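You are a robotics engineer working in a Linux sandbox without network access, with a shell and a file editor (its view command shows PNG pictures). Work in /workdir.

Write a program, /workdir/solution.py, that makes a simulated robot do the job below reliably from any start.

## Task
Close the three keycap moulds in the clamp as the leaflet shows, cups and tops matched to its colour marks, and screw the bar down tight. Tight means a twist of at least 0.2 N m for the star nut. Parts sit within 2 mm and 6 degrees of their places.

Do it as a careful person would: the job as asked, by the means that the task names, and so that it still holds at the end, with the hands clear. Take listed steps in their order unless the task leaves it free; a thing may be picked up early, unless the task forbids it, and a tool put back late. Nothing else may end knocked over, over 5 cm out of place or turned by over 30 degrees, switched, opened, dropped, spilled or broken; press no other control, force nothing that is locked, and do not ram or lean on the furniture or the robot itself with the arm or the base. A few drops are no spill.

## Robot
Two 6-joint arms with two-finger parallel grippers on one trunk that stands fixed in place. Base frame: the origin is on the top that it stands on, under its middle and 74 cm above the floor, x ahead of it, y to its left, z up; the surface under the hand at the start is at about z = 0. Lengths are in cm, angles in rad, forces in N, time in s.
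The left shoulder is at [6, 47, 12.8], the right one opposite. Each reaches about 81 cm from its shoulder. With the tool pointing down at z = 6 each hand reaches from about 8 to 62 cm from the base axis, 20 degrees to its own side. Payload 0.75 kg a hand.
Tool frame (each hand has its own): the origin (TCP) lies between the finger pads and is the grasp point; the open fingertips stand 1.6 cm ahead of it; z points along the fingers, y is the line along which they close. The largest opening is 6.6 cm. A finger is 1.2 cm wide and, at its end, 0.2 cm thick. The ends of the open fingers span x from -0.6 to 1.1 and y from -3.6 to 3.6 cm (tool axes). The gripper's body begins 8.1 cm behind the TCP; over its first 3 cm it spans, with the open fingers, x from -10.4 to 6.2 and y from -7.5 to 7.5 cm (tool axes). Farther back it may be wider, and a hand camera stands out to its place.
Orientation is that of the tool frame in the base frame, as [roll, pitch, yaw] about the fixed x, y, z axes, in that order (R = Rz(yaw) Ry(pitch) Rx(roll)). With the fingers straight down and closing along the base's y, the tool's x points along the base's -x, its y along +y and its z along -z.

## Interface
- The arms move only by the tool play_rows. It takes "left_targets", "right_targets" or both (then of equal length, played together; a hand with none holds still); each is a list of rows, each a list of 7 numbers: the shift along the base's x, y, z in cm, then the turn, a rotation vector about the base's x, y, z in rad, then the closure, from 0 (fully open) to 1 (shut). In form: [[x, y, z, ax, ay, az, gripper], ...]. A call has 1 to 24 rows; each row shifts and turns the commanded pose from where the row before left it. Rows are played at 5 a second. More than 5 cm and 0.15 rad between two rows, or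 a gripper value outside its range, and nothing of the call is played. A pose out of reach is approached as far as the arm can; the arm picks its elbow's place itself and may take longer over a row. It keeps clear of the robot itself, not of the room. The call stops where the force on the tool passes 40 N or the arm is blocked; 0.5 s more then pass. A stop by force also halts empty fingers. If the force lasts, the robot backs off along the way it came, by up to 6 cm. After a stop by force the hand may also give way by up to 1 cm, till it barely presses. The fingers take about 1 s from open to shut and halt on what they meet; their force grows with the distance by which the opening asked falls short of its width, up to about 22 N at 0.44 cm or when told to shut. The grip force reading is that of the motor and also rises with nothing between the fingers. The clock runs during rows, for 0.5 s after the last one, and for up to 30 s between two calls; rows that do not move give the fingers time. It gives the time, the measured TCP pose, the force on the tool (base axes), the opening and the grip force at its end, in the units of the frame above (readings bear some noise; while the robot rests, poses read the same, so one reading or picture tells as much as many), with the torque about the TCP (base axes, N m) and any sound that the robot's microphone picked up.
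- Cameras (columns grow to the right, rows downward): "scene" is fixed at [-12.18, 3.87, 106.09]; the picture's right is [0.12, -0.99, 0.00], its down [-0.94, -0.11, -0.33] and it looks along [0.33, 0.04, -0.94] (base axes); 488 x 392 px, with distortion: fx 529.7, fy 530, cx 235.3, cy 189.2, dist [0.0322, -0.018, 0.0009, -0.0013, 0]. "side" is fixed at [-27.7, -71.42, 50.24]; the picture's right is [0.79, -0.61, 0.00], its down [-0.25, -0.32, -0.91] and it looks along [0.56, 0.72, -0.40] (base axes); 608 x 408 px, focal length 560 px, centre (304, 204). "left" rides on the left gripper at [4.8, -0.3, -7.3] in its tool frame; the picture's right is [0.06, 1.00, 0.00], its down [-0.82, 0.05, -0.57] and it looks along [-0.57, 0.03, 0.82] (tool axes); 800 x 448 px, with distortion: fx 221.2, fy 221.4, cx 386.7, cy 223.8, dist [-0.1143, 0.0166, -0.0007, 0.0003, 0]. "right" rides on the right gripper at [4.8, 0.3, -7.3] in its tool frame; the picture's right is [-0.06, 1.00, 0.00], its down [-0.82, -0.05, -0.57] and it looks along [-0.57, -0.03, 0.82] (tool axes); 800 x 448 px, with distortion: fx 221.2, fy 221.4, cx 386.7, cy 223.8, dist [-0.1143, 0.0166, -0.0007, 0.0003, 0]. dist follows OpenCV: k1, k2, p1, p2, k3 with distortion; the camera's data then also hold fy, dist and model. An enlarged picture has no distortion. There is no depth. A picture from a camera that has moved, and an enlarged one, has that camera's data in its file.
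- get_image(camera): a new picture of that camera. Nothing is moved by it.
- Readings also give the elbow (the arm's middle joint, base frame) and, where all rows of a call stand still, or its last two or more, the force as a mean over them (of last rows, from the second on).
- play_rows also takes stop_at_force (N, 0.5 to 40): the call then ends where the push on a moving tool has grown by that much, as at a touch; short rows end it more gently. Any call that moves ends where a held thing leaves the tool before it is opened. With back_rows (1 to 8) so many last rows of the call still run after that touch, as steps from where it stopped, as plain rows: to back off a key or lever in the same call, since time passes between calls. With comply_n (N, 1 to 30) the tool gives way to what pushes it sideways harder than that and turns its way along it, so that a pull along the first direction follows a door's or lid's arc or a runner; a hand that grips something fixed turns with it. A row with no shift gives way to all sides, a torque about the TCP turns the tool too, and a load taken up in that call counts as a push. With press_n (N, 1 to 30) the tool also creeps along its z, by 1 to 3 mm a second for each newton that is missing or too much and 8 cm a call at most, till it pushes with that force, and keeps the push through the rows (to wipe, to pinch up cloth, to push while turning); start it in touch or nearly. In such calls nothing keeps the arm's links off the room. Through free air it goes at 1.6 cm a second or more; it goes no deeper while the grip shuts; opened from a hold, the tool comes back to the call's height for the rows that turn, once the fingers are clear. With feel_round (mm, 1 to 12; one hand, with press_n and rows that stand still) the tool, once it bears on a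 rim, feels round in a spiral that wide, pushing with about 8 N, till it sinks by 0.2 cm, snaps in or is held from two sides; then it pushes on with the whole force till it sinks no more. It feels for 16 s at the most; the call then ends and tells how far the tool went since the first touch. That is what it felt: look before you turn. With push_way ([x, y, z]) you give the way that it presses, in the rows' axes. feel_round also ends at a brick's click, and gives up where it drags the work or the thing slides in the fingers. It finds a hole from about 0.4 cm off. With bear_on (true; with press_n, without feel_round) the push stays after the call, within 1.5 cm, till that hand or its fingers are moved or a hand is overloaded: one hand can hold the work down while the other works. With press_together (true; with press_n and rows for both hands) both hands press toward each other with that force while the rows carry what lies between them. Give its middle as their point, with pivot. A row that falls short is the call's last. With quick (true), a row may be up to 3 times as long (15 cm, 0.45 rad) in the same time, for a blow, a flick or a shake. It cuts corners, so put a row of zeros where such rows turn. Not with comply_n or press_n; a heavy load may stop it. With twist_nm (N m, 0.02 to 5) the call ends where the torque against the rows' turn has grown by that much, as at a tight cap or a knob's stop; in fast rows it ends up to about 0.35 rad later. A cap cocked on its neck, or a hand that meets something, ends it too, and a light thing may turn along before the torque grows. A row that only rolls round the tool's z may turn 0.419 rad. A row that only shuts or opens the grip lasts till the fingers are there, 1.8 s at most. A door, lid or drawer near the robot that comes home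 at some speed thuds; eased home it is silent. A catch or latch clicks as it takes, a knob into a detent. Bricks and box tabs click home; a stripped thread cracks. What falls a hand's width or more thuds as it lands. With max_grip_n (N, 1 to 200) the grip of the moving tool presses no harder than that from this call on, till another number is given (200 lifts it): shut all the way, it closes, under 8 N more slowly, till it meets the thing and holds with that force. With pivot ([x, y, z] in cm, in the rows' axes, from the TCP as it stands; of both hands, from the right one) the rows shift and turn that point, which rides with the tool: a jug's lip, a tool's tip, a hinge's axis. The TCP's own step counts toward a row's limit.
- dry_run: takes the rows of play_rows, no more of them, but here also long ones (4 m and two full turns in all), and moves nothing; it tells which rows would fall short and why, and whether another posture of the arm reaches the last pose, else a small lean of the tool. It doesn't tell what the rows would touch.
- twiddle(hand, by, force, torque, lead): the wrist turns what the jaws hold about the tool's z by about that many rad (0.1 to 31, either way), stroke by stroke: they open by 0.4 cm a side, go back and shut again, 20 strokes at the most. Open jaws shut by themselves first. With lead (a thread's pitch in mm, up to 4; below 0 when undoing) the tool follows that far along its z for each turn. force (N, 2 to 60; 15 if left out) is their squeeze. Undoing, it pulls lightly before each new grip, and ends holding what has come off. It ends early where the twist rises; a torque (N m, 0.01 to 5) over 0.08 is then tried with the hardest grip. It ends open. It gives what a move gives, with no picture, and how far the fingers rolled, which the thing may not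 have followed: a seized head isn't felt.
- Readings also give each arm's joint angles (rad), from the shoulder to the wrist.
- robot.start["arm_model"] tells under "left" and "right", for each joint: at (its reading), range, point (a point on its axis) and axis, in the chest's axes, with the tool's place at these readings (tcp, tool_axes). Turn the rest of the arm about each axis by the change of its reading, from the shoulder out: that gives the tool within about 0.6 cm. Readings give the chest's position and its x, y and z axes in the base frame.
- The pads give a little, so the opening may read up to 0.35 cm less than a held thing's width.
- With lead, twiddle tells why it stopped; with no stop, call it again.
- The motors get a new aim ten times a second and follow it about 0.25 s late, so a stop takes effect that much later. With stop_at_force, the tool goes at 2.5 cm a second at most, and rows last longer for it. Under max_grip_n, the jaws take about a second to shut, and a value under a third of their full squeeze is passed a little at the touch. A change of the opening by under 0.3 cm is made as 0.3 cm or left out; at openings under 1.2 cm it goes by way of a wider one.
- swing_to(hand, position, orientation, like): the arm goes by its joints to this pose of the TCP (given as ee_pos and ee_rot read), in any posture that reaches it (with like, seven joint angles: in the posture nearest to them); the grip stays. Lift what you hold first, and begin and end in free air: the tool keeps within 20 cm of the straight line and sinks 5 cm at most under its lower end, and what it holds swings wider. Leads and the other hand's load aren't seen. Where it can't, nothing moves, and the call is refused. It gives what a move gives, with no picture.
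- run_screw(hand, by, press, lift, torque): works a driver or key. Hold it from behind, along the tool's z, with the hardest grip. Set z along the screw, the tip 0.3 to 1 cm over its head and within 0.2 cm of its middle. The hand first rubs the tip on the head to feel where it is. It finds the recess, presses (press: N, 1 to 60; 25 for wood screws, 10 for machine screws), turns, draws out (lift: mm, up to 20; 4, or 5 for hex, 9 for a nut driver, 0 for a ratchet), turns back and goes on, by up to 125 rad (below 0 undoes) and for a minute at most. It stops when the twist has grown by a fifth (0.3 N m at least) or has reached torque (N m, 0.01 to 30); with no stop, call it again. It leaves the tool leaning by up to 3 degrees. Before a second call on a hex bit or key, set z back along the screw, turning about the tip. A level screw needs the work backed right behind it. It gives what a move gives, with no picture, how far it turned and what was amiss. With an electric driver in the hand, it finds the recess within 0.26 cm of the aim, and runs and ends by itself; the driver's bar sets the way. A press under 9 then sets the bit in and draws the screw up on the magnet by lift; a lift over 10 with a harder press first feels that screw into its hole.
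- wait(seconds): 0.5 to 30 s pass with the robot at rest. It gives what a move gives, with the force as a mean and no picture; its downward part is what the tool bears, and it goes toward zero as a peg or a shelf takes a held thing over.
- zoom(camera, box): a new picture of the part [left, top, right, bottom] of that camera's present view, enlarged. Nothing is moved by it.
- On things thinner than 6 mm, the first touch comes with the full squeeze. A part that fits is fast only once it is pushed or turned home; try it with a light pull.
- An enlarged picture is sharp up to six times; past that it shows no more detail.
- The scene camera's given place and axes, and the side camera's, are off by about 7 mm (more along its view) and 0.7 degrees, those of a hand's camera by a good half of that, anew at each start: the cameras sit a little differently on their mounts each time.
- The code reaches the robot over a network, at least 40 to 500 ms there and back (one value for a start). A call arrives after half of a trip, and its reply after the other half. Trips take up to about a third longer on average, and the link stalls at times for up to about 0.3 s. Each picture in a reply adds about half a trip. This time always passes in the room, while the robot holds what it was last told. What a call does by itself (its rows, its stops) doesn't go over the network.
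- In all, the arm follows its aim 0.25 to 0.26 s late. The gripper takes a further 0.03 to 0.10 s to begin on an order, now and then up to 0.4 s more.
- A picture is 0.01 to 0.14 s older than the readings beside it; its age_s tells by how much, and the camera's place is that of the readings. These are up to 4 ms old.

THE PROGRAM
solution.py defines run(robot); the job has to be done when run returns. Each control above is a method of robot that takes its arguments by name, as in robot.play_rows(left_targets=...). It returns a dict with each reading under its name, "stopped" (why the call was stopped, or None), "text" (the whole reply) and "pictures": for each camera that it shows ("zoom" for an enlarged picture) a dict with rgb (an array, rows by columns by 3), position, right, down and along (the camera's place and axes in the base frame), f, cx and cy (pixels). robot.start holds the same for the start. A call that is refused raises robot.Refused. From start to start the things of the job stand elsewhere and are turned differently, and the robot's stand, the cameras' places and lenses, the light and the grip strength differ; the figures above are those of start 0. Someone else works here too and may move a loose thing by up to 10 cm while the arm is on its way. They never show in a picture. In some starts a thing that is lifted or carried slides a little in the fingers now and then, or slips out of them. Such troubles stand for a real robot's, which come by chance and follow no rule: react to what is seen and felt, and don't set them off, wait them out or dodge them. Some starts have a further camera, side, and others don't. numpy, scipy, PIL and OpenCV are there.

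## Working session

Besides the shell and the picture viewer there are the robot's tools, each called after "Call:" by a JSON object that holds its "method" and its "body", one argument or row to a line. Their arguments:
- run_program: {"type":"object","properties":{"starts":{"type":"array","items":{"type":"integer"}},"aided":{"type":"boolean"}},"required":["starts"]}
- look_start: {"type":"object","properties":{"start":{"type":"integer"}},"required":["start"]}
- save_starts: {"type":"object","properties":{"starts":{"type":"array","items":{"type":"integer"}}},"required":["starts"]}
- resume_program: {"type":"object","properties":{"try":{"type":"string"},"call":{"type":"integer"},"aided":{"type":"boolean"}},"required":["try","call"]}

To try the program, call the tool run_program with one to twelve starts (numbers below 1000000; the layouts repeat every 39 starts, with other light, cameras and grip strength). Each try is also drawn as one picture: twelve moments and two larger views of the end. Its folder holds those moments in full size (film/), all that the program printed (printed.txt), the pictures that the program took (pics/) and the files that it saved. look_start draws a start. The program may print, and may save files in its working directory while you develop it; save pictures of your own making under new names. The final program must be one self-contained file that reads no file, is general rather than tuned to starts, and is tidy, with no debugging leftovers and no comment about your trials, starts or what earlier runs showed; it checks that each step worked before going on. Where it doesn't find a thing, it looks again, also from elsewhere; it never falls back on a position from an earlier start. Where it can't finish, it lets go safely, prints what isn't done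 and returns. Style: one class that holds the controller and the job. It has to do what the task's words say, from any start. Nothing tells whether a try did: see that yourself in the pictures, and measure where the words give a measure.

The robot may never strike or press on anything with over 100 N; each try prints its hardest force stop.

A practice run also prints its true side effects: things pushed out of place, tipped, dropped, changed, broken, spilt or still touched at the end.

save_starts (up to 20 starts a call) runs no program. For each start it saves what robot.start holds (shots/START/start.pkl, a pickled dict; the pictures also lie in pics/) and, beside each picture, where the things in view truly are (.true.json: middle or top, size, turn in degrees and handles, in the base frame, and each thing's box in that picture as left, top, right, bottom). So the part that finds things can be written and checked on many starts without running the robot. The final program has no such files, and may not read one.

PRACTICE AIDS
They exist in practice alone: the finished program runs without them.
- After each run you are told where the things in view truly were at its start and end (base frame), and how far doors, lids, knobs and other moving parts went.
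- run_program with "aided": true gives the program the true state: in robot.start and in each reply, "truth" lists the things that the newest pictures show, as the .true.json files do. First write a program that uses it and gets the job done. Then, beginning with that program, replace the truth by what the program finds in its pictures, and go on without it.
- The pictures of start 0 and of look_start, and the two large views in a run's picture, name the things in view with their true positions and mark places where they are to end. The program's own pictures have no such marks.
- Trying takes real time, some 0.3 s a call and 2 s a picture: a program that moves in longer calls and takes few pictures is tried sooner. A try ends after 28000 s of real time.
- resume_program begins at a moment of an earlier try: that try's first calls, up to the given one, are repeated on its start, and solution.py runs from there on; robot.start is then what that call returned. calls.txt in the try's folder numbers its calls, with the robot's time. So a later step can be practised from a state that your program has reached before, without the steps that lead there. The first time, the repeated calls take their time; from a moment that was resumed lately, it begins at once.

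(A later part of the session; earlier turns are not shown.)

```bash
cd /workdir && cat src/h_parts.py
```

```text
    # ------------------------------------------------------------ taking a part

    def holds(self, arm):
        return 0.6 * arm.plan.grip.width < self.gap(arm) < 1.45 * arm.plan.grip.width

    def held_form(self, arm):
        """The shape of what the hand holds; cups and tops give in the grip."""
        sort, grip = arm.load.sort, arm.plan.grip
        share = min((self.gap(arm) + 0.08) / grip.width, 1) if sort.name in ('cup', 'top') else 1
        return squeezed(sort.form, (share, 1, 1) if grip.quarter else (1, share, 1))

    def look_at_seat(self, arm, part, *more):
        seat = self.seat_of(part)
        return self.look(arm, np.vstack([carry(seat, list(product((-4, 4), (-4, 4), (-seat[2, 3], 1.5)))), *more]))

    def sight_on_clamp(self, arm, part, reach):
        """Finds a part that stands on the clamp, in its seat or not. Tells whether it is there."""
        view = self.look_at_seat(arm, part, self.surroundings(part, reach))
        self.sight(arm, self.clamp, view, reach, 0.02, LEVEL if reach > 1 else NEAR)
        places = [part.place, self.seat_of(part) @ upright(yaw=self.turns_off_seat(part, part.place))]
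        found = search(self.screen(arm, view, part), part.sort.form, places, reach, LOOSE)
        self.note('on clamp', view, part, found, 'REL', self.rel(part, found.place))
        if found.quality < 0.55:
            return False
        self.put(part, found.place)
        return True

    def locate(self, arm, part, reach, span=0.0):
        """Finds a part near where it was, or notes that it is lost."""
        if part.place[2, 3] > 0.5:
            seen = self.sight_on_clamp(arm, part, reach)
        else:
            seen = self.sight(arm, part, self.look(arm, self.surroundings(part, reach + 0.4)), reach, span)
        if not seen:
            self.lose(part, f'the {part.sort.name} is not where it was')

    def pick(self, part, plan):
        arm, grip = plan.arm, plan.grip
        arm.plan = plan
        self.make_way(arm)
        self.travel(arm, raised(part.place @ grip.tool, 6))
        self.set_gap(arm, WIDEST)
        self.locate(arm, part, 2.5, 0.2)
        self.set_gap(arm, grip.opening)
        self.steer(arm, raised(part.place @ grip.tool, part.sort.height - part.sort.tips + 0.9), 0.2, 0.3, 0.02)
        self.locate(arm, part, 0.7)
        goal = part.place @ grip.tool
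        self.steer(arm, raised(goal, part.sort.height - part.sort.tips + 0.4), 0.15, 0.6, 0.02, tries=3)
        self.steer(arm, raised(goal, 0.4), 0.12, 0.3, 0.02, tries=3)
        self.steer(arm, goal, 0.1, 0.1, 0.02, tries=4)
        self.note('at grip', self.err(arm, goal), self.force(arm))
        if length(difference(goal, self.tool(arm))[:3] * [1, 1, 0.8]) > 0.35:
            arm.missed.append(goal)
            raise RuntimeError(f'the fingers have not got round the {part.sort.name}')
        self.set_gap(arm, 0)
        if not self.holds(arm):
            self.lose(part, f'there is no {part.sort.name} between the fingers')
        self.note('gap', self.gap(arm), self.reading[f'{arm.name}_finger_force'])
        arm.load, arm.hold, part.seated = part, inverse(self.tool(arm)) @ part.place, False
        self.rise(arm, 3)
        self.check_hold(arm)

    def close_ups(self, arm, place=None):
        """Pictures of the two ends of the bar, as held or at a place, the one under the camera first."""
        ends = carry(self.tool(arm) @ arm.hold if place is None else place, [(x, 0, 1) for x in STUDS])
        return [self.look(arm, end + list(product((-1.5, 1.5), repeat=3)))
                for end in sorted(ends, key=lambda end: length(end - self.tool(arm)[:3, 3]))]

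    def see_hold(self, arm, view=None):
        """Measures how the part sits between the fingers, and notes whether it could be made out."""
        part, form = arm.load, self.held_form(arm)
        view = self.screen(arm, view or self.look(arm, self.surroundings(part, 0.8, self.tool(arm) @ arm.hold)), part)
        views, tool = [view, *(self.close_ups(arm) if part is self.bar else [])], self.tool(arm, view.read)
        for each in views:
            each.camera, each.solids = view.camera, view.solids

        def near(places, reach):
            if part is self.bar:
                return best_of(fit(views, form, start, 0.3, BAR_IN_HAND)
                               for place in places for start in (place, slid(views[1], form, place, 2 * reach)))
            if part.sort.name == 'nut':
                places = [each for place in places for each in turned_copies(part.sort, place, 1)]
            return search(view, form, places, reach, LOOSE)

        found = near([tool @ arm.hold], 0.5)
        if found.quality < 0.7:
            depths, step = ((0, 0.5), 0.03) if part is self.bar else ((-0.3, 0.3, 0.9), 0.1)
            swung = [tool @ pose((0, 0, depth), turn((0, k * step, 0))) @ arm.hold
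                     for k in range(-6, 7) for depth in depths]
            found = best_of([found, near(swung, 1.0)])
        self.note('hold', view, part, found, np.round(difference(inverse(tool) @ found.place, arm.hold) * [10, 10, 10, 57, 57, 57], 1))
        arm.sure = found.quality > 0.57
        if arm.sure:
            arm.hold = inverse(tool) @ found.place

    def check_hold(self, arm, view=None):
        self.see_hold(arm, view)
        if not arm.sure:
            raise RuntimeError(f'the {arm.load.sort.name} cannot be made out between the fingers')

    # ------------------------------------------------------------ setting it down

    def sink(self, arm, height):
        """Goes straight down through the air, and notes what the force reads on that way."""
        self.nudge(arm, np.r_[0, 0, -height, 0, 0, 0])
        arm.free = min(self.push_on(arm), 5)

    def lower(self, arm, goal, beyond=0.3):
        """Lowers the tool in short steps, kept over the goal, till it is borne. Gives its height over the goal."""
        error, stalls = difference(goal, self.tool(arm)), 0
        while error[2] < beyond - 0.05 and stalls < 3 and not self.borne(arm):
            before = error[2]
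            drop = min(beyond - error[2], 0.4 if length(error[:2]) < 0.12 else 0.2)
            stopped = self.nudge(arm, np.r_[error[:2] * 0.7, -drop, error[3:] * 0.5])
            error = difference(goal, self.tool(arm))
            stalls = 3 if stopped else stalls + 1 if error[2] - before < 0.06 else 0
            self.note('lower', self.err(arm, goal), self.force(arm))
        return -error[2]

    def let_go(self, arm):
        part = arm.load
        self.relax(arm)
        part.place, arm.load = self.tool(arm) @ arm.hold, None
        self.set_gap(arm, arm.plan.grip.width + 0.8)
        self.rise(arm, 3.5)

    def lay_down(self, arm, spot):
        """Lays the held part on the table; spot is the pose that it is to have there."""
        part = arm.load
        self.travel(arm, raised(spot @ inverse(arm.hold), 2.2))
        self.see_hold(arm)
        goal = spot @ inverse(arm.hold)
        self.steer(arm, raised(goal, 2.0), 0.3, 0.3, 0.02, tries=2)
        self.sink(arm, 0.8)
        self.lower(arm, goal, 1.0)
        self.let_go(arm)
        part.place = upright(*part.place[:2, 3], 0, yaw_of(part.place))

    def turns_off_seat(self, part, place):
        """The turn from the seat to the nearest pose in which the part fits there as well."""
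        yaw = wrap(yaw_of(place) - yaw_of(self.seat_of(part)))
        return yaw if part.sort.name == 'nut' else yaw - wrap(yaw, part.sort.period)

    def seating_pose(self, arm, tool):
        """The pose of the tool, nearest to the given one, that puts the held part into its seat."""
        part = arm.load
        return self.seat_of(part) @ upright(yaw=self.turns_off_seat(part, tool @ arm.hold)) @ inverse(arm.hold)

    def aim(self, arm, *search_options):
        """Looks at the held part and its seat. Tells whether the clamp was seen."""
        part, bearer = arm.load, arm.load.bearer
        view = self.look_at_seat(arm, part, self.surroundings(part, 0.4, self.tool(arm) @ arm.hold))
        self.check_hold(arm, view)
        if not self.sight(arm, self.clamp, view, *search_options):
            return False
        if part is self.bar:
            views = [self.screen(arm, each, bearer) for each in self.close_ups(arm, self.seat_of(part))]
            found = best_of(fit(views, STUD_ENDS, swivelled(bearer.place, x, angle), 0.06, IN_PLACE)
                            for x, angle in product(STUDS, (-0.007, -0.0035, 0, 0.0035, 0.007)))
            for view in views: self.note('studs', view, bearer, found, six(inverse(bearer.place) @ found.place))
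        else:
            found = fit([self.screen(arm, view, bearer)], bearer.sort.form, bearer.place, 0.15, IN_PLACE)
            self.note('bearer', view, bearer, found, six(inverse(bearer.place) @ found.place))
        self.put(bearer, found.place)
        return True

    def hover(self, arm):
        """Brings the part to just above its seat, by way of a place from which the seat is seen; the bar by two."""
        part, above, seen = arm.load, arm.load.sort.entry + 1.7, []
        tool = self.seating(arm, part)[1]
        for aside in PEEKS.get(part.sort.name, ((0, 0, -1), (-1, 0, -5))):
            if len(seen) < (2 if part is self.bar else 1):
                self.travel(arm, raised(self.seating_pose(arm, tool), above) @ pose(aside))
                if self.aim(arm, 2.0, 0.04):
                    seen.append(self.clamp.place)
        if not seen:
            self.clamp.lost = True
            raise RuntimeError('the clamp is not where it was')
        between = difference(seen[0], seen[-1]) / 2
        if length(between) < 0.15:
            self.put(self.clamp, advanced(seen[-1], between))
        self.steer(arm, raised(self.seating_pose(arm, tool), above), 0.25, 0.25, 0.02, tries=2)
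        self.sink(arm, 0.8)

    def ends_of_bar(self, place):
        """How high the bar is above its seat at each stud."""
        ends = carry(inverse(self.seat_of(self.bar)) @ place, [(x, 0, 0) for x in STUDS])
        self.note('ENDS', (ends[np.argsort(ends[:, 0])] - [(x, 0, 0) for x in STUDS]).ravel().round(2) * 10)
        return ends[np.argsort(ends[:, 0]), 2]

    def thread_on(self, arm, goal):
        """Lowers the bar over the studs, and works it past their steps. Tells whether both have gone in."""
        self.lower(arm, goal, -1.45)
        self.check_hold(arm)
        if self.ends_of_bar(self.tool(arm) @ arm.hold).max() > 1.95:
            return False
        for attempt in range(5):
            self.lower(arm, self.seating_pose(arm, goal), 0.5)
            self.check_hold(arm)
            ends = self.ends_of_bar(self.tool(arm) @ arm.hold)
            if ends.max() < 0.17:
                break
            if ends.min() > 0.1 or attempt % 2:
                self.play(arm, [np.zeros(6)] * 2, press_n=6, feel_round=3)
            else:
                x, y = map(float, self.tops[-ends.argmin()].place[:2, 3] - self.tool(arm)[:2, 3])
                for angle in (0.035, -0.07, 0.035):
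                    self.spin(arm, angle, 0.006, pivot=[x, y, 0.0])
        return True

    def set_in(self, arm, goal):
        """Lowers the held part, without squashing a cup under it. Tells whether it went in.

        A cup that lands on its pocket's rim is felt into it.
        """
        sort = arm.load.sort
        height = self.lower(arm, goal, 0.3 if arm.load.bearer is self.clamp else 0.02)
        if sort.name == 'cup' and 0.4 < height / sort.entry < 1.4:
            self.play(arm, [np.zeros(6)] * 2, press_n=4, feel_round=2)
            height = difference(self.tool(arm), goal)[2]
            self.note('FELT', height)
        return height < 0.4 * sort.entry

    def insert(self, arm):
        """Lowers the held part into its seat, with a few tries. Tells whether it went in."""
        part, entry = arm.load, arm.load.sort.entry
        for _ in range(4):
            self.hover(arm)
            if part is not self.bar:
                self.aim(arm, 0.4, 0.0, KNOWN)
            goal = self.seating_pose(arm, self.tool(arm))
            self.steer(arm, raised(goal, entry + 0.45), 0.07, 0.15, 0.005, tries=10)
            self.note('hovering', _, None, None, self.err(arm, goal), self.force(arm), arm.free)
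            if self.thread_on(arm, goal) if part is self.bar else self.set_in(arm, goal):
                return True
            self.relax(arm)
            self.rise(arm, difference(goal, self.tool(arm))[2] + entry + 2)
            self.check_hold(arm)
        return False

    def sits(self, part):
        """Whether the part, as last seen, is in its seat; the bar may be left for the nuts to press down."""
        error = difference(part.place, self.seat_of(part) @ upright(yaw=self.turns_off_seat(part, part.place)))
        if part is self.bar:
            return length(error[:2]) < 0.5 and self.ends_of_bar(part.place).max() < 0.7
        return length(error[:2]) < 0.25 and error[2] < 0.18 and length(error[3:]) < 0.1

    def attempt(self, part):
        """Takes a part one step on its way: to where it is better taken, or into its seat."""
        self.find(self.clamp)
        self.find(part)
        arm = next((arm for arm in self.arms if arm.load is part), None)
        if arm is None:
            plan = self.plan(part)
            self.note('PLAN', part.sort.name, None, None, plan.cost, plan.cost < np.inf and (plan.arm.name, plan.grip.lean, plan.spot is not None))
            if plan.cost == np.inf:
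                self.lose(part, f'neither hand can get at the {part.sort.name}')
            self.pick(part, plan)
            arm = plan.arm
        if arm.plan.spot is not None:
            return self.lay_down(arm, arm.plan.tool @ inverse(arm.plan.grip.tool))
        if not arm.sure or self.seating(arm, part)[0] == np.inf:
            return self.put_aside(arm)
        self.checkpoint(f'held{part.sort.name}{self.robot.n}'); self.note
        if not self.insert(arm):
            return self.put_aside(arm)
        self.let_go(arm)
        self.set_gap(arm, WIDEST)
        self.locate(arm, part, 0.5)
        part.seated = self.sits(part)

    def put_aside(self, arm):
        """Lays the held part on a free piece of the table."""
        part, points = arm.load, self.obstacles()
        for _, spot in self.free_spots(arm, part, points):
            for angle in np.arange(0, 2 * np.pi - 0.01, part.sort.period):
                turned = spot @ upright(yaw=angle)
                if self.strain(arm, turned @ arm.plan.grip.tool, arm.plan.grip.opening, points, 3) < 3:
                    return self.lay_down(arm, turned)
        raise LookupError(f'there is no room to lay the {part.sort.name} down')

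    def recover(self):
        """After a mishap: notes what the hands have lost, and takes them up out of the work."""
        for arm in self.arms:
            if arm.load and not self.holds(arm):
                arm.load.place, arm.load.lost, arm.load = upright(*self.tool(arm)[:2, 3]), True, None
            if self.tool(arm)[2, 3] < 11:
                if not arm.load and arm.closure == 1:
                    self.set_gap(arm, self.gap(arm) + 1)
                self.rise(arm, 12 - self.tool(arm)[2, 3])

    def persist(self, step, done, what, tries=15):
        """Repeats a step, through mishaps, till it is done."""
        for _ in range(tries):
            try:
                step()
            except (RuntimeError, self.robot.Refused) as mishap:
                print(f'Trying again: {mishap}.')
                self.note('MISHAP', mishap)
                self.recover()
            if done():
                return
        raise LookupError(f'{what} did not succeed in {tries} tries')
```

```bash
cd /workdir && python3 - <<'E'
import re,glob
calls=[l.split() for l in open('runs/081_start180/calls.txt')]
z=[(int(c[0]),float(c[1])) for c in calls if c[3] in('zoom','get_image')]
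p=sorted(glob.glob('runs/081_start180/pics/*_zoom.png'))
print(len(z),len(p))
for (n,t),f in zip(z,p):
    if 555<n<668: print(n,t,f)
E
cat dev/tile.py; cat dev/full.py | head -120
```

```text
169 169
561 851.6 runs/081_start180/pics/613_zoom.png
565 857.0 runs/081_start180/pics/617_zoom.png
576 870.2 runs/081_start180/pics/628_zoom.png
577 870.7 runs/081_start180/pics/629_zoom.png
578 871.1 runs/081_start180/pics/630_zoom.png
581 880.7 runs/081_start180/pics/633_zoom.png
582 881.1 runs/081_start180/pics/634_zoom.png
583 881.6 runs/081_start180/pics/635_zoom.png
584 886.2 runs/081_start180/pics/636_zoom.png
585 886.7 runs/081_start180/pics/637_zoom.png
589 891.6 runs/081_start180/pics/642_zoom.png
590 892.0 runs/081_start180/pics/643_zoom.png
591 892.5 runs/081_start180/pics/644_zoom.png
592 893.7 runs/081_start180/pics/645_zoom.png
593 894.1 runs/081_start180/pics/646_zoom.png
605 908.4 runs/081_start180/pics/658_zoom.png
606 908.8 runs/081_start180/pics/659_zoom.png
607 909.3 runs/081_start180/pics/660_zoom.png
611 917.1 runs/081_start180/pics/664_zoom.png
612 917.5 runs/081_start180/pics/665_zoom.png
613 918.0 runs/081_start180/pics/666_zoom.png
618 932.4 runs/081_start180/pics/671_zoom.png
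619 932.9 runs/081_start180/pics/672_zoom.png
620 933.3 runs/081_start180/pics/673_zoom.png
625 952.1 runs/081_start180/pics/679_zoom.png
626 952.6 runs/081_start180/pics/680_zoom.png
627 953.0 runs/081_start180/pics/681_zoom.png
630 972.4 runs/081_start180/pics/684_zoom.png
631 972.8 runs/081_start180/pics/685_zoom.png
632 973.3 runs/081_start180/pics/686_zoom.png
635 992.1 runs/081_start180/pics/689_zoom.png
636 992.5 runs/081_start180/pics/690_zoom.png
637 992.9 runs/081_start180/pics/691_zoom.png
643 1017.1 runs/081_start180/pics/698_zoom.png
647 1023.1 runs/081_start180/pics/702_zoom.png
653 1032.3 runs/081_start180/pics/708_zoom.png
662 1044.2 runs/081_start180/pics/717_zoom.png
663 1044.7 runs/081_start180/pics/718_zoom.png
664 1045.1 runs/081_start180/pics/719_zoom.png
667 1056.0 runs/081_start180/pics/722_zoom.png
import sys, cv2, numpy as np
def tile(files, out, cols=2, w=None, label=True):
    ims=[cv2.imread(f) if isinstance(f,str) else f for f in files]
    if w: ims=[cv2.resize(i,(w,int(i.shape[0]*w/i.shape[1])),interpolation=cv2.INTER_AREA) for i in ims]
    H=max(i.shape[0] for i in ims); W=max(i.shape[1] for i in ims)
    rows=(len(ims)+cols-1)//cols
    o=np.zeros((rows*H,cols*W,3),np.uint8)
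    for k,i in enumerate(ims):
        r,c=divmod(k,cols); o[r*H:r*H+i.shape[0],c*W:c*W+i.shape[1]]=i
        if label and isinstance(files[k],str): cv2.putText(o,files[k].split('/')[-1][:-4],(c*W+3,r*H+14),0,0.5,(0,0,255),1)
    cv2.imwrite(out,o)
if __name__=='__main__':
    tile(sys.argv[4:],sys.argv[1],int(sys.argv[2]),int(sys.argv[3]) or None)
def run(robot):
    s=Dev(Counter(robot)); s.run(); s.log('END')
```

```bash
cd /workdir && P=runs/081_start180/pics; python3 dev/tile.py /tmp/a.png 4 420 $P/617_zoom.png $P/628_zoom.png $P/633_zoom.png $P/642_zoom.png $P/658_zoom.png $P/664_zoom.png $P/671_zoom.png $P/679_zoom.png $P/684_zoom.png $P/689_zoom.png $P/698_zoom.png $P/702_zoom.png $P/708_zoom.png $P/717_zoom.png $P/659_zoom.png $P/660_zoom.png
```

```text
(no output)
```

View /tmp/a.png

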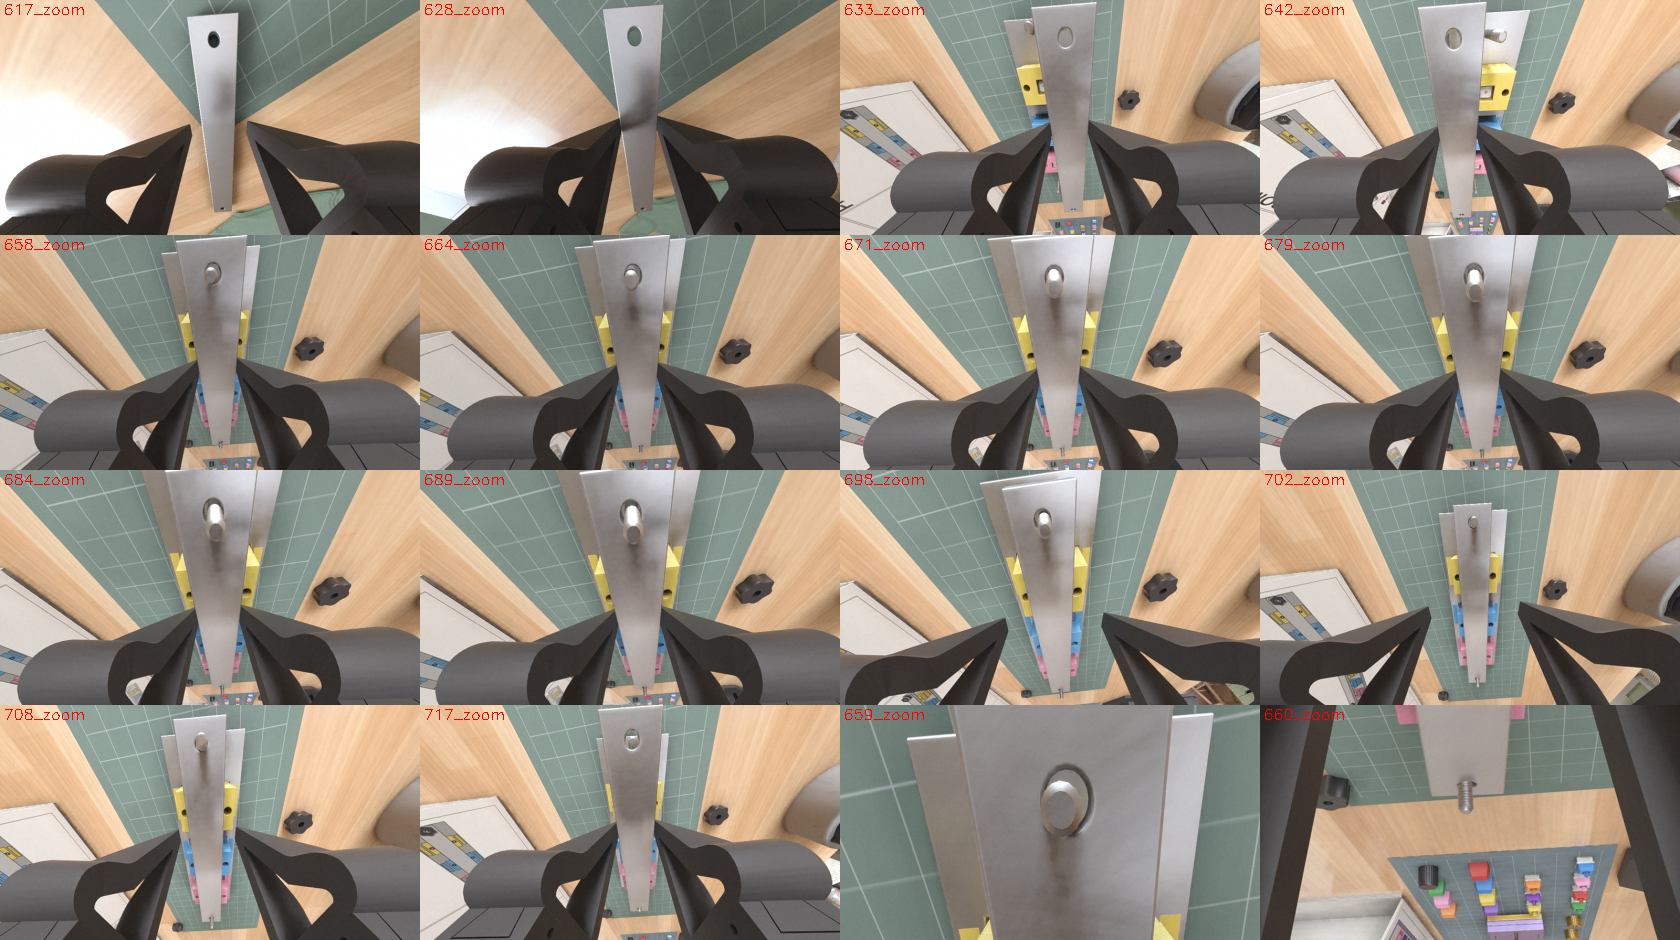

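```bash
cd /workdir && cp -r src src_old7 && dev/build.sh dev/full.py && wc -l solution.py && cat dev/build.sh && cat dev/lg.sh && cat src/j_job.py && cat dev/x40.py
```

```text
1794 solution.py
#!/bin/bash
# build.sh [experiment file] ; without one: the final program
cd /workdir
if [ -n "$1" ]; then cat src/[a-y]_*.py dev/devtail.py "$1" > solution.py; else cat src/[a-z]_*.py | grep -v 'self.note' > solution.py; fi
python3 -m py_compile solution.py
#!/bin/bash
# lg.sh run [from-pattern] : compact log
sed -n "/${2:-.}/,\$p" /workdir/runs/$1/log.txt | sed -E 's/ +/ /g; s/ t=[0-9]+//; s/\[ /[/g; s/ \]/]/g; s/(#[0-9]+ sight .* n=[0-9]+ \[[^]]*\]).*/\1/' | grep -v checkpoint | cut -c1-${W:-170}

    # ------------------------------------------------------------ the job

    def get_ready(self):
        for arm in self.arms:
            start = self.tool(arm)
            back = upright(min(start[0, 3], 28), start[1, 3], 25) @ DOWN
            self.follow(arm, sweep_between(arm.shoulder, start, back)
                        + sweep_between(arm.shoulder, back, self.parking(arm)))
            self.calibrate(arm)
        for arm in self.arms:
            self.persist(lambda: self.anchor(arm), lambda: not self.clamp.lost, 'finding the clamp')

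    def close_moulds(self):
        for group in (self.cups, self.cores, self.tops, [self.bar], self.nuts):
            for part in group:
                self.persist(lambda: self.find(part), lambda: not part.lost, f'finding a {part.sort.name}')
            if group is self.cores or group is self.nuts:
                self.share_out(group)
            for part in sorted(group, key=lambda part: self.direct_plan(part).cost):
                self.persist(lambda: self.attempt(part), lambda: part.seated, f'seating a {part.sort.name}')
                self.note('SEATED', part.sort.name); self.checkpoint(f'{part.sort.name}{self.robot.n}')

    def screw_down(self):
        for nut in self.nuts:
            self.persist(lambda: self.run_down(nut), lambda: nut.place[2, 3] < NUT_DOWN, 'running a nut down', 4)
        self.persist(self.tighten_one, lambda: all(nut.tight for nut in self.nuts), 'tightening the nuts', 30)

    def withdraw(self):
        """Lays down what a hand still holds, and takes both hands clear."""
        self.recover()
        for arm in self.arms:
            try:
                if arm.load:
                    self.put_aside(arm)
                self.park(arm)
            except TROUBLES + (self.robot.Refused,) as trouble:
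                print(f'The {arm.name} hand stays where it is: {trouble}.')
                if arm.load:
                    self.sink(arm, 0.5)
                    self.lower(arm, raised(self.tool(arm), -(self.tool(arm) @ arm.hold)[2, 3]))
                    self.let_go(arm)

    def report(self):
        left = [f'a {part.sort.name} is not in its place' for part in self.parts if not part.seated]
        left += ['a nut is not known to be tight' for nut in self.nuts if not nut.tight]
        print(f'Not done: {"; ".join(left)}.' if left else 'The moulds are closed and both nuts are tight.')

    def run(self):
        for stage in ((self.get_ready, self.close_moulds, self.screw_down), (self.withdraw,)):
            try:
                for step in stage:
                    step()
            except TROUBLES + (self.robot.Refused,) as trouble:
                print(f'Giving up: {trouble}.')
        self.report()
DEPTH=0.4; N=60
def run(robot):
    s=Dev.restore(Counter(robot),'/workdir/runs/064_start120/ck_top518.pkl')
    arm=s.arms[0]; arm.load=None; arm.error=np.zeros(6); arm.closure=1.0; arm.lag=np.zeros(6); arm.rest=np.zeros(6); arm.free=np.inf
    def state():
        t=s.robot.zoom(camera='left', box=[230, 100, 560, 285])['truth']
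        return [(i['name'][-4:],*i['centre'],i['tilt']) for i in t if abs(i['centre'][1]-13.1)<3.5 and abs(i['centre'][0]-22)<5]
    rest=raised(s.tool(arm),0.2)
    for i in range(N):
        a=state() if i%5==0 else None
        d=s.err(arm,rest)[2]
        s.set_gap(arm,5.6)
        b=state()
        s.log(i,d,a,b,[l for l in s.reading['text'].split('\n') if 'ound' in l])
        if len(b)<3 or any(x[-1]>5 for x in b): print('JUMP at',i,d,b); return
        s.rise(arm,0.7); s.steer(arm,rest,0.08,0.06,0.01,tries=4)
        s.set_gap(arm,0); arm.free=2
        g=s.tool(arm)
        s.lower(arm,g,DEPTH); s.log('   low',s.err(arm,g),s.force(arm)); s.relax(arm)
    print('no jump in',N)
```

Call:
{"method": "run_program", "body": {
  "starts": [180]
}}

```text
start 180: the program ran to its end; ended at 1972 s after 1318 calls; force stops 0; side effects: none; picture: runs/082_start180/film.png
truly, at the start (base frame, cm): mould clamp middle [26.6, 1.6, 3.5], turned -95.0 degrees; mould cup middle [8.1, -9.9, 1.4], turned 27.0 degrees; mould cup middle [28.5, 33.5, 1.4], turned -159.0 degrees; mould cup middle [9.1, 1.9, 1.4], turned -170.0 degrees; stem core middle [37.9, 1.5, 1.2], turned -16.0 degrees; stem core middle [18.3, 11.5, 1.2], turned -50.0 degrees; stem core middle [9.5, -24.4, 1.2], turned -27.0 degrees; mould top middle [20.6, 21.1, 0.8], turned -8.0 degrees; mould top middle [46.5, -14.4, 0.8], turned -111.0 degrees; mould top middle [11.0, -32.6, 0.8], turned -114.0 degrees; pressure bar middle [39.7, -29.7, 0.5], turned 148.0 degrees; star nut middle [37.6, 24.8, 0.7], turned -38.0 degrees; star nut middle [15.1, -0.3, 0.7], turned -67.0 degrees; volume knob middle [34.2, 45.1, 0.8], turned -90.0 degrees; pad keycap middle [34.2, 49.9,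 0.6], turned -93.0 degrees; pad keycap middle [34.2, 54.7, 0.6], turned -87.0 degrees
truly, at the end (base frame, cm): mould clamp middle [25.5, 1.6, 3.5], turned -95.0 degrees; mould cup middle [25.5, 1.7, 2.2], turned 85.0 degrees; mould cup middle [24.9, -4.3, 2.2], turned -95.0 degrees; mould cup middle [26.0, 7.7, 2.2], turned 85.0 degrees; stem core middle [25.9, 7.6, 3.1], turned 85.0 degrees; stem core middle [25.5, 1.6, 3.1], turned -95.0 degrees; stem core middle [24.9, -4.4, 3.1], turned -5.0 degrees; mould top middle [24.9, -4.4, 3.8], turned 85.0 degrees; mould top middle [25.9, 7.6, 3.8], turned 85.0 degrees; mould top middle [25.5, 1.6, 3.8], turned -95.0 degrees; pressure bar middle [25.5, 1.6, 5.1], turned -95.0 degrees; star nut middle [26.4, 11.8, 6.2], turned -36.0 degrees; star nut middle [24.5, -8.5, 6.2], turned -78.0 degrees; pad switch middle [19.8, 54.7, 0.8], turned -91.0 degrees; pad switch middle [24.6, 54.7, 0.8], turned -84.0 degrees; pad switch middle [19.8, 59.5, 0.8], turned -96.0 degrees
Trying again: the fingers have not got round the cup.
The moulds are closed and both nuts are tight.
```

```bash
cd /workdir && cp final_v4.py solution.py && W=200 dev/lg.sh 082_start180 "PLAN bar" | sed -n '1,90p'; ls runs/082_start180 | head -60 | tr '\n' ' '
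```

```text
[567] PLAN bar 0.15100659375610215 ('right', 0, False)
[574] #119 sight bar [39.72 -29.9 0.62 -0.16 0.48 148.47] q=0.89 n=346 [0.23 0.18 0.76 0.95 0.74 0.1]
[578] #120 sight bar [39.74 -29.84 -0.16 -0.01 0.25 148.41] q=0.86 n=255 [0.22 0.23 0.55 1.28 0.85 0.1]
[584] at grip [-0.3 -0.1 0.8 -0. 0.2 -0.] [1.2 -0.5 2.5 -0.03 0.08 -0.08]
[585] gap 2.94 26.7
[589] #121 hold bar [39.72 -29.84 2.69 -0.03 0.12 149.12] q=0.74 n=392 [0.08 0.07 0.18 0.25 0.17 0.03] [-0. -0.3 1.5 -0. -0.1 -0.6]
[594] #122 hold bar [23.99 2.72 8.37 -0.72 -0.67 -94.1] q=0.81 n=389 [0.06 0.08 0.15 0.09 0.27 0.03] [0. 0.1 1.7 0. 0.8 -0.1]
[594] #123 sight clamp [26.59 1.37 -0.6 -0.41 0.45 85.83] q=0.73 n=368 [0.46 0.2 0.53 0.29 0.44 0.17]
[596] #124 studs clamp [26.67 1.48 0. 0.02 0.02 85.47] q=0.57 n=145 [0.19 0.14 0.19 0.15 0.16 0.05] [0. -0.07 0. 0.02 0. -0.35]
[596] #125 studs clamp [26.67 1.48 0. 0.02 0.02 85.47] q=0.57 n=145 [0.19 0.14 0.19 0.15 0.16 0.05] [0. -0.07 0. 0.02 0. -0.35]
[601] #126 hold bar [29.33 1.19 8.46 -0.58 -0.11 -94.52] q=0.82 n=393 [0.05 0.08 0.14 0.09 0.27 0.03] [-0. 0.2 0.1 0. 0.1 0.2]
[601] #127 sight clamp [26.5 1.43 0.08 -0.18 0.57 85.8] q=0.77 n=338 [0.43 0.24 0.49 0.27 0.4 0.14]
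[603] #128 studs clamp [26.63 1.51 -0. -0. 0.01 85.17] q=0.66 n=116 [0.2 0.13 0.17 0.11 0.16 0.05] [0. -0.08 0. 0.01 0.01 -0.62]
[603] #129 studs clamp [26.63 1.51 -0. -0. 0.01 85.17] q=0.66 n=116 [0.2 0.13 0.17 0.11 0.16 0.05] [0. -0.08 0. 0.01 0.01 -0.62]
[612] hovering 0 [0.3 0.1 -28.9 0.1 -0. 0.1] [2.1 3. -3.1 -0.12 0.09 0.08] 0.8
[613] lower [-0. 0.1 -25.3 -0.1 0.1 0.] [0.5 0.9 0.7 -0.14 0.1 -0.03]
[614] lower [-0.5 -0.4 -22.4 -0.3 0.2 0.1] [0.8 0.3 1.5 -0.11 0.09 -0.05]
[615] lower [-0.1 -0.5 -19.2 -0.4 0.3 -0.] [0.6 1.1 1. -0.13 0.08 0.]
[616] lower [0.9 0.1 -14.4 -0. -0.1 -0.1] [-0.5 -2.8 -0.7 -0.02 0.04 -0.04]
[619] #130 hold bar [26.59 1.47 6.06 -0.17 0.05 -94.63] q=0.81 n=393 [0.06 0.07 0.14 0.09 0.27 0.03] [0. -0.1 0.2 0. 0.1 0.]
[619] ENDS [-0.1 0.8 14.4 -0.1 1.1 14.1]
[620] lower [0.5 -0. -10.5 0.2 -0.2 -0.1] [-0.2 -0.8 0.8 -0.06 0.06 -0.01]
[621] lower [0. -0.4 -6.7 0.2 -0.2 0.1] [0.5 -0.1 -0.1 -0.14 0.09 0.06]
[622] lower [0. -0.4 -3.2 0.2 -0.2 0.1] [0.3 1. 1.2 -0.14 0.07 0.08]
[623] lower [-0.1 -0.4 0.3 0.2 -0.1 0.1] [-0.1 0.8 1.3 -0.1 0.11 0.06]
[624] lower [0.1 0.2 2.5 -0.2 0.1 0.] [1.2 1.7 8.8 -0.23 0.19 0.04]
[627] #131 hold bar [26.66 1.43 4.47 0.88 0.72 -94.79] q=0.81 n=391 [0.06 0.08 0.14 0.09 0.26 0.03] [0.5 -0. -1.1 -0. -0.8 0.]
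[627] ENDS [-0.6 0.1 -3. -0.7 -0.1 0.4]
[632] #132 sight clamp [26.65 1.5 -0.04 -0.2 -0. 85.31] q=0.73 n=713 [0.14 0.19 0.32 0.21 0.24 0.1]
[632] #133 on clamp bar [26.68 1.49 4.69 -0.33 -0.73 -94.83] q=0.91 n=244 [0.38 0.21 0.65 0.49 2.55 0.11] REL [0.02 0.05 0.09 0.28 -0.65 -0.15]
[632] ENDS [-0.2 -0.3 2.1 -0.3 -0.8 -0.2]
[632] SEATED bar
[632] PLAN nut 0.08808211228731158 ('right', 0, False)
[636] #134 sight nut [15.28 -0.41 -0.24 -0.3 0.38 52.7] q=0.80 n=200 [0.23 0.22 0.69 0.79 0.88 0.83]
[640] #135 sight nut [15.28 -0.41 0.08 0.01 -0.07 52.59] q=0.79 n=196 [0.13 0.14 0.26 0.52 0.55 0.48]
[647] at grip [-0. -0.4 0.1 0.6 -0.3 0.7] [0.5 0. -3.2 0.09 0.05 -0.02]
[648] gap 2.7 27.1
[650] #136 hold nut [15.25 -0.32 2.95 -0.15 0.51 52.78] q=0.84 n=194 [0.11 0.11 0.18 0.42 0.44 0.39] [0.2 0.4 0. -0.2 0.2 -0.3]
[653] #137 hold nut [25.85 -6.42 8.95 1.65 0.88 86.16] q=0.78 n=194 [0.21 0.36 0.47 0.9 1.09 0.91] [-0.1 0. 0.3 -0. 0.2 0.1]
[653] #138 sight clamp [26.67 1.66 0.32 0.54 -0.53 85.1] q=0.77 n=380 [0.21 0.17 0.61 0.2 0.21 0.15]
[653] #139 bearer clamp [26.66 1.53 -0. -0.02 0.01 85.19] q=0.84 n=188 [0.26 0.15 0.19 0.12 0.14 0.18] [0.01 0.01 -0. -0.01 0.02 0.09]
[656] #140 hold nut [25.83 -8.48 8.03 0.4 0.11 87.06] q=0.78 n=194 [0.16 0.26 0.35 0.67 0.82 0.68] [0.1 -0. -0.2 -0. 0. -0.4]
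[656] #141 sight clamp [26.67 1.48 -0.07 -0.12 0.05 85.25] q=0.84 n=242 [0.19 0.15 0.42 0.18 0.19 0.12]
[656] #142 bearer clamp [26.65 1.5 0. 0.01 -0.01 85.28] q=0.96 n=118 [0.21 0.13 0.19 0.16 0.17 0.14] [-0. 0. 0. -0. -0.01 0.03]
[663] hovering 0 [-0.5 0.1 -13.2 -0.1 0.1 0.1] [3. 5.6 -0.9 0.07 -0.01 -0.01] 2.8
[664] lower [-0.7 0.1 -10.9 -0.4 0.3 0.1] [0.4 0.3 2.2 -0.06 0.03 -0.06]
[665] lower [-1.2 -0.6 -7.7 -0.4 0.3 0.1] [0.3 0. 3.6 -0.06 0.03 -0.03]
[666] lower [0.3 0.1 -4.5 -0.4 0.3 0.] [-0.1 0. 1.1 0.08 -0.04 -0.06]
[667] lower [0.3 -0.2 -0.4 -0.4 0.3 0.] [-0.5 2.5 3.2 -0.15 0.09 0.01]
[668] lower [0.3 -0.2 -0.3 -0.4 0.3 0.] [-2.2 -1.8 5.7 0.06 0.1 -0.01]
[669] lower [0.3 -0.2 -0.3 -0.4 0.3 0.] [0.6 -1.1 9. -0.01 0.19 -0.06]
[670] lower [0.3 -0.2 -0.3 -0.4 0.3 0.] [-1.3 -4.1 11.3 0.01 0.17 -0.08]
[675] #143 sight clamp [26.63 1.49 0.01 -0.01 0.02 85.2] q=0.78 n=413 [0.17 0.14 0.41 0.21 0.16 0.12]
[675] #144 on clamp nut [25.78 -8.6 6.1 -0.42 0.43 86.85] q=0.81 n=191 [0.19 0.25 0.48 0.72 0.99 0.76] REL [0.07 0. 0. -0.01 0.54 0.]
[675] SEATED nut
[675] PLAN nut 0.17339996525979273 ('left', 0, False)
[682] #145 sight nut [37.77 25.33 -0.19 -0.08 -0.19 22.35] q=0.81 n=201 [0.23 0.31 0.84 0.89 1.11 1.02]
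[686] #146 sight nut [37.78 25.28 -0. 0.2 -0.2 22.66] q=0.83 n=197 [0.13 0.2 0.33 0.5 0.64 0.55]
[693] at grip [-0.2 0.4 -0.9 0.1 0. 0.] [5.5 -3.5 -2. 0.09 0.03 0.03]
[694] gap 2.7 27.0
[696] #147 hold nut [37.65 25.28 2.79 0.31 0.45 22.8] q=0.86 n=193 [0.11 0.17 0.23 0.42 0.56 0.48] [0. -0.1 0. 0. 0.2 -0.]
[699] #148 hold nut [27.41 9.43 8.59 -0.6 -0.12 25.52] q=0.84 n=193 [0.25 0.35 0.48 0.81 1.23 0.95] [-0.2 0.1 0.3 -0.3 -0.3 0.2]
[699] #149 sight clamp [27.03 2.44 0.15 0.74 0.27 85.57] q=0.75 n=426 [0.21 0.17 0.53 0.21 0.2 0.14]
[699] #150 bearer clamp [27.14 2.38 0. -0.03 -0.02 85.57] q=0.87 n=200 [0.25 0.14 0.19 0.13 0.15 0.18] [-0. 0. 0. -0.03 0.01 -0.]
[703] #151 hold nut [27.88 12.63 7.46 0.91 0.54 25.49] q=0.88 n=193 [0.15 0.23 0.33 0.59 0.78 0.67] [0.1 -0.1 -0.2 0.3 0.1 -0.2]
[703] #152 sight clamp [27.09 2.31 0.03 0.04 0.11 85.51] q=0.73 n=260 [0.21 0.18 0.55 0.19 0.22 0.13]
[703] #153 bearer clamp [27.11 2.32 0. -0.02 0.01 85.51] q=0.91 n=124 [0.23 0.15 0.19 0.16 0.17 0.16] [0. 0. 0. -0.01 0.02 -0.01]
[713] hovering 0 [0.5 0.6 -14.3 0.1 0. 0.1] [-1.9 2.5 0.7 0.05 -0.01 -0.06] 1.7
[714] lower [-0.2 0.3 -9.6 -0.1 0.1 0.] [0.9 -0.2 2.6 0.04 0.07 -0.09]
[715] lower [-0.2 0.6 -6.5 -0.1 0.1 0.] [-0.3 -2.1 3.9 0.07 0.02 -0.08]
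[716] lower [-0.2 0.2 -2.5 -0.1 -0.3 0.2] [-0.4 -1.1 2.4 0.07 0.01 0.08]
[717] lower [0.4 0.1 0.2 -0.2 -0.3 -0.1] [0.4 -1.1 5.1 0.01 0.02 -0.11]
[718] lower [0.5 0. 0.4 -0.1 0. 0.2] [0.6 -0.7 11.8 0.13 0.19 0.05]
[723] #154 sight clamp [27.08 2.32 0.01 0.04 0.16 85.37] q=0.69 n=429 [0.16 0.16 0.41 0.21 0.17 0.12]
[723] #155 on clamp nut [27.88 12.46 6. -0.48 -0.48 24.64] q=0.84 n=194 [0.18 0.25 0.49 0.72 0.93 0.74] REL [-0.07 -0.02 -0.1 -0.57 -0.36 -0.]
[723] SEATED nut
[723] SCREW right 2.6 -2.6
[731] #156 sight clamp [26.62 1.61 0.03 0.38 -0.09 85.11] q=0.72 n=532 [0.16 0.25 0.41 0.36 0.17 0.12]
[731] #157 nut nut [25.69 -8.67 6.05 -0.43 0.34 86.79] q=0.84 n=192 [0.32 0.27 0.71 0.9 0.83 1.14] REL [-0.05 0.09 -0.05 -0.07 0.49 0.]
[734] #158 sight clamp [26.66 1.51 0.01 -0.09 0.05 85.12] q=0.78 n=474 [0.17 0.21 0.38 0.3 0.17 0.13]
[734] #159 nut nut [25.69 -8.67 6.05 -0.07 -0.03 86.69] q=0.84 n=191 [0.29 0.25 0.57 0.9 0.79 1.09] REL [-0.04 0.1 -0.05 -0.07 0.02 -0.]
[740] shut [0.6 0.7 0.1 0. 0. -0.] 2.67 [1.1 2.3 0.5 0.06 -0.12 0.06]
[741] spun -2.5844643724328193 2.67 [0.9 3.1 0.1 0.06 -0.23 0.11]
[744] #160 sight clamp [26.54 1.4 0.04 0.26 0.34 84.58] q=0.73 n=459 [0.19 0.24 0.46 0.32 0.21 0.13]
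[744] #161 nut nut [25.49 -8.78 5.94 -0.19 -0.1 89.01] q=0.84 n=191 [0.32 0.26 0.54 0.9 0.79 1.15] REL [-0.03 0.14 -0.16 -0.19 0.06 -0.]
[747] shut [-0.7 -0.1 -0.8 0.1 0.6 -0.5] 2.7 [3. 5.9 0.2 -0.11 0.07 -0.03]
[748] spun -2.5820694646616764 2.7 [3.7 4.1 -0.6 -0.08 -0.13 0.13]
[751] #162 sight clamp [26.5 1.39 0. -0.01 0.12 84.25] q=0.75 n=461 [0.17 0.22 0.43 0.3 0.2 0.13]
[751] #163 nut nut [25.35 -8.77 5.83 -0.15 -0.23 92.24] q=0.84 n=191 [0.32 0.26 0.55 0.9 0.83 1.17] REL [-0.02 0.15 -0.27 -0.24 -0.05 -0.]
[753] shut [-1.5 -0.6 1. 0.4 0.5 -0.4] 2.7 [-2.9 -7.1 0.2 0.16 -0.04 0.06]
calls.txt ck_bar632.pkl ck_core274.pkl ck_core317.pkl ck_core362.pkl ck_cup124.pkl ck_cup223.pkl ck_cup82.pkl ck_heldbar589.pkl ck_heldcore246.pkl ck_heldcore298.pkl ck_heldcore335.pkl ck_heldcup106.pkl ck_heldcup202.pkl ck_heldcup54.pkl ck_heldnut650.pkl ck_heldnut696.pkl ck_heldtop382.pkl ck_heldtop471.pkl ck_heldtop542.pkl ck_nut675.pkl ck_nut723.pkl ck_screw1039.pkl ck_screw1096.pkl ck_screw1152.pkl ck_screw1183.pkl ck_screw1228.pkl ck_screw1265.pkl ck_screw1287.pkl ck_screw723.pkl ck_screw768.pkl ck_screw837.pkl ck_screw890.pkl ck_screw938.pkl ck_screw990.pkl ck_top410.pkl ck_top488.pkl ck_top567.pkl film film.png log.txt ov pics printed.txt solution.py 
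```

```bash
cd /workdir && P=runs/081_start180/pics; python3 dev/tile.py /tmp/a.png 4 420 $P/659_zoom.png $P/660_zoom.png $P/665_zoom.png $P/666_zoom.png $P/672_zoom.png $P/673_zoom.png $P/680_zoom.png $P/681_zoom.png $P/685_zoom.png $P/686_zoom.png $P/690_zoom.png $P/691_zoom.png $P/718_zoom.png $P/719_zoom.png $P/645_zoom.png $P/646_zoom.png; python3 dev/tile.py /tmp/b.png 2 800 $P/698_zoom.png $P/702_zoom.png $P/708_zoom.png $P/717_zoom.png
```

```text
(no output)
```

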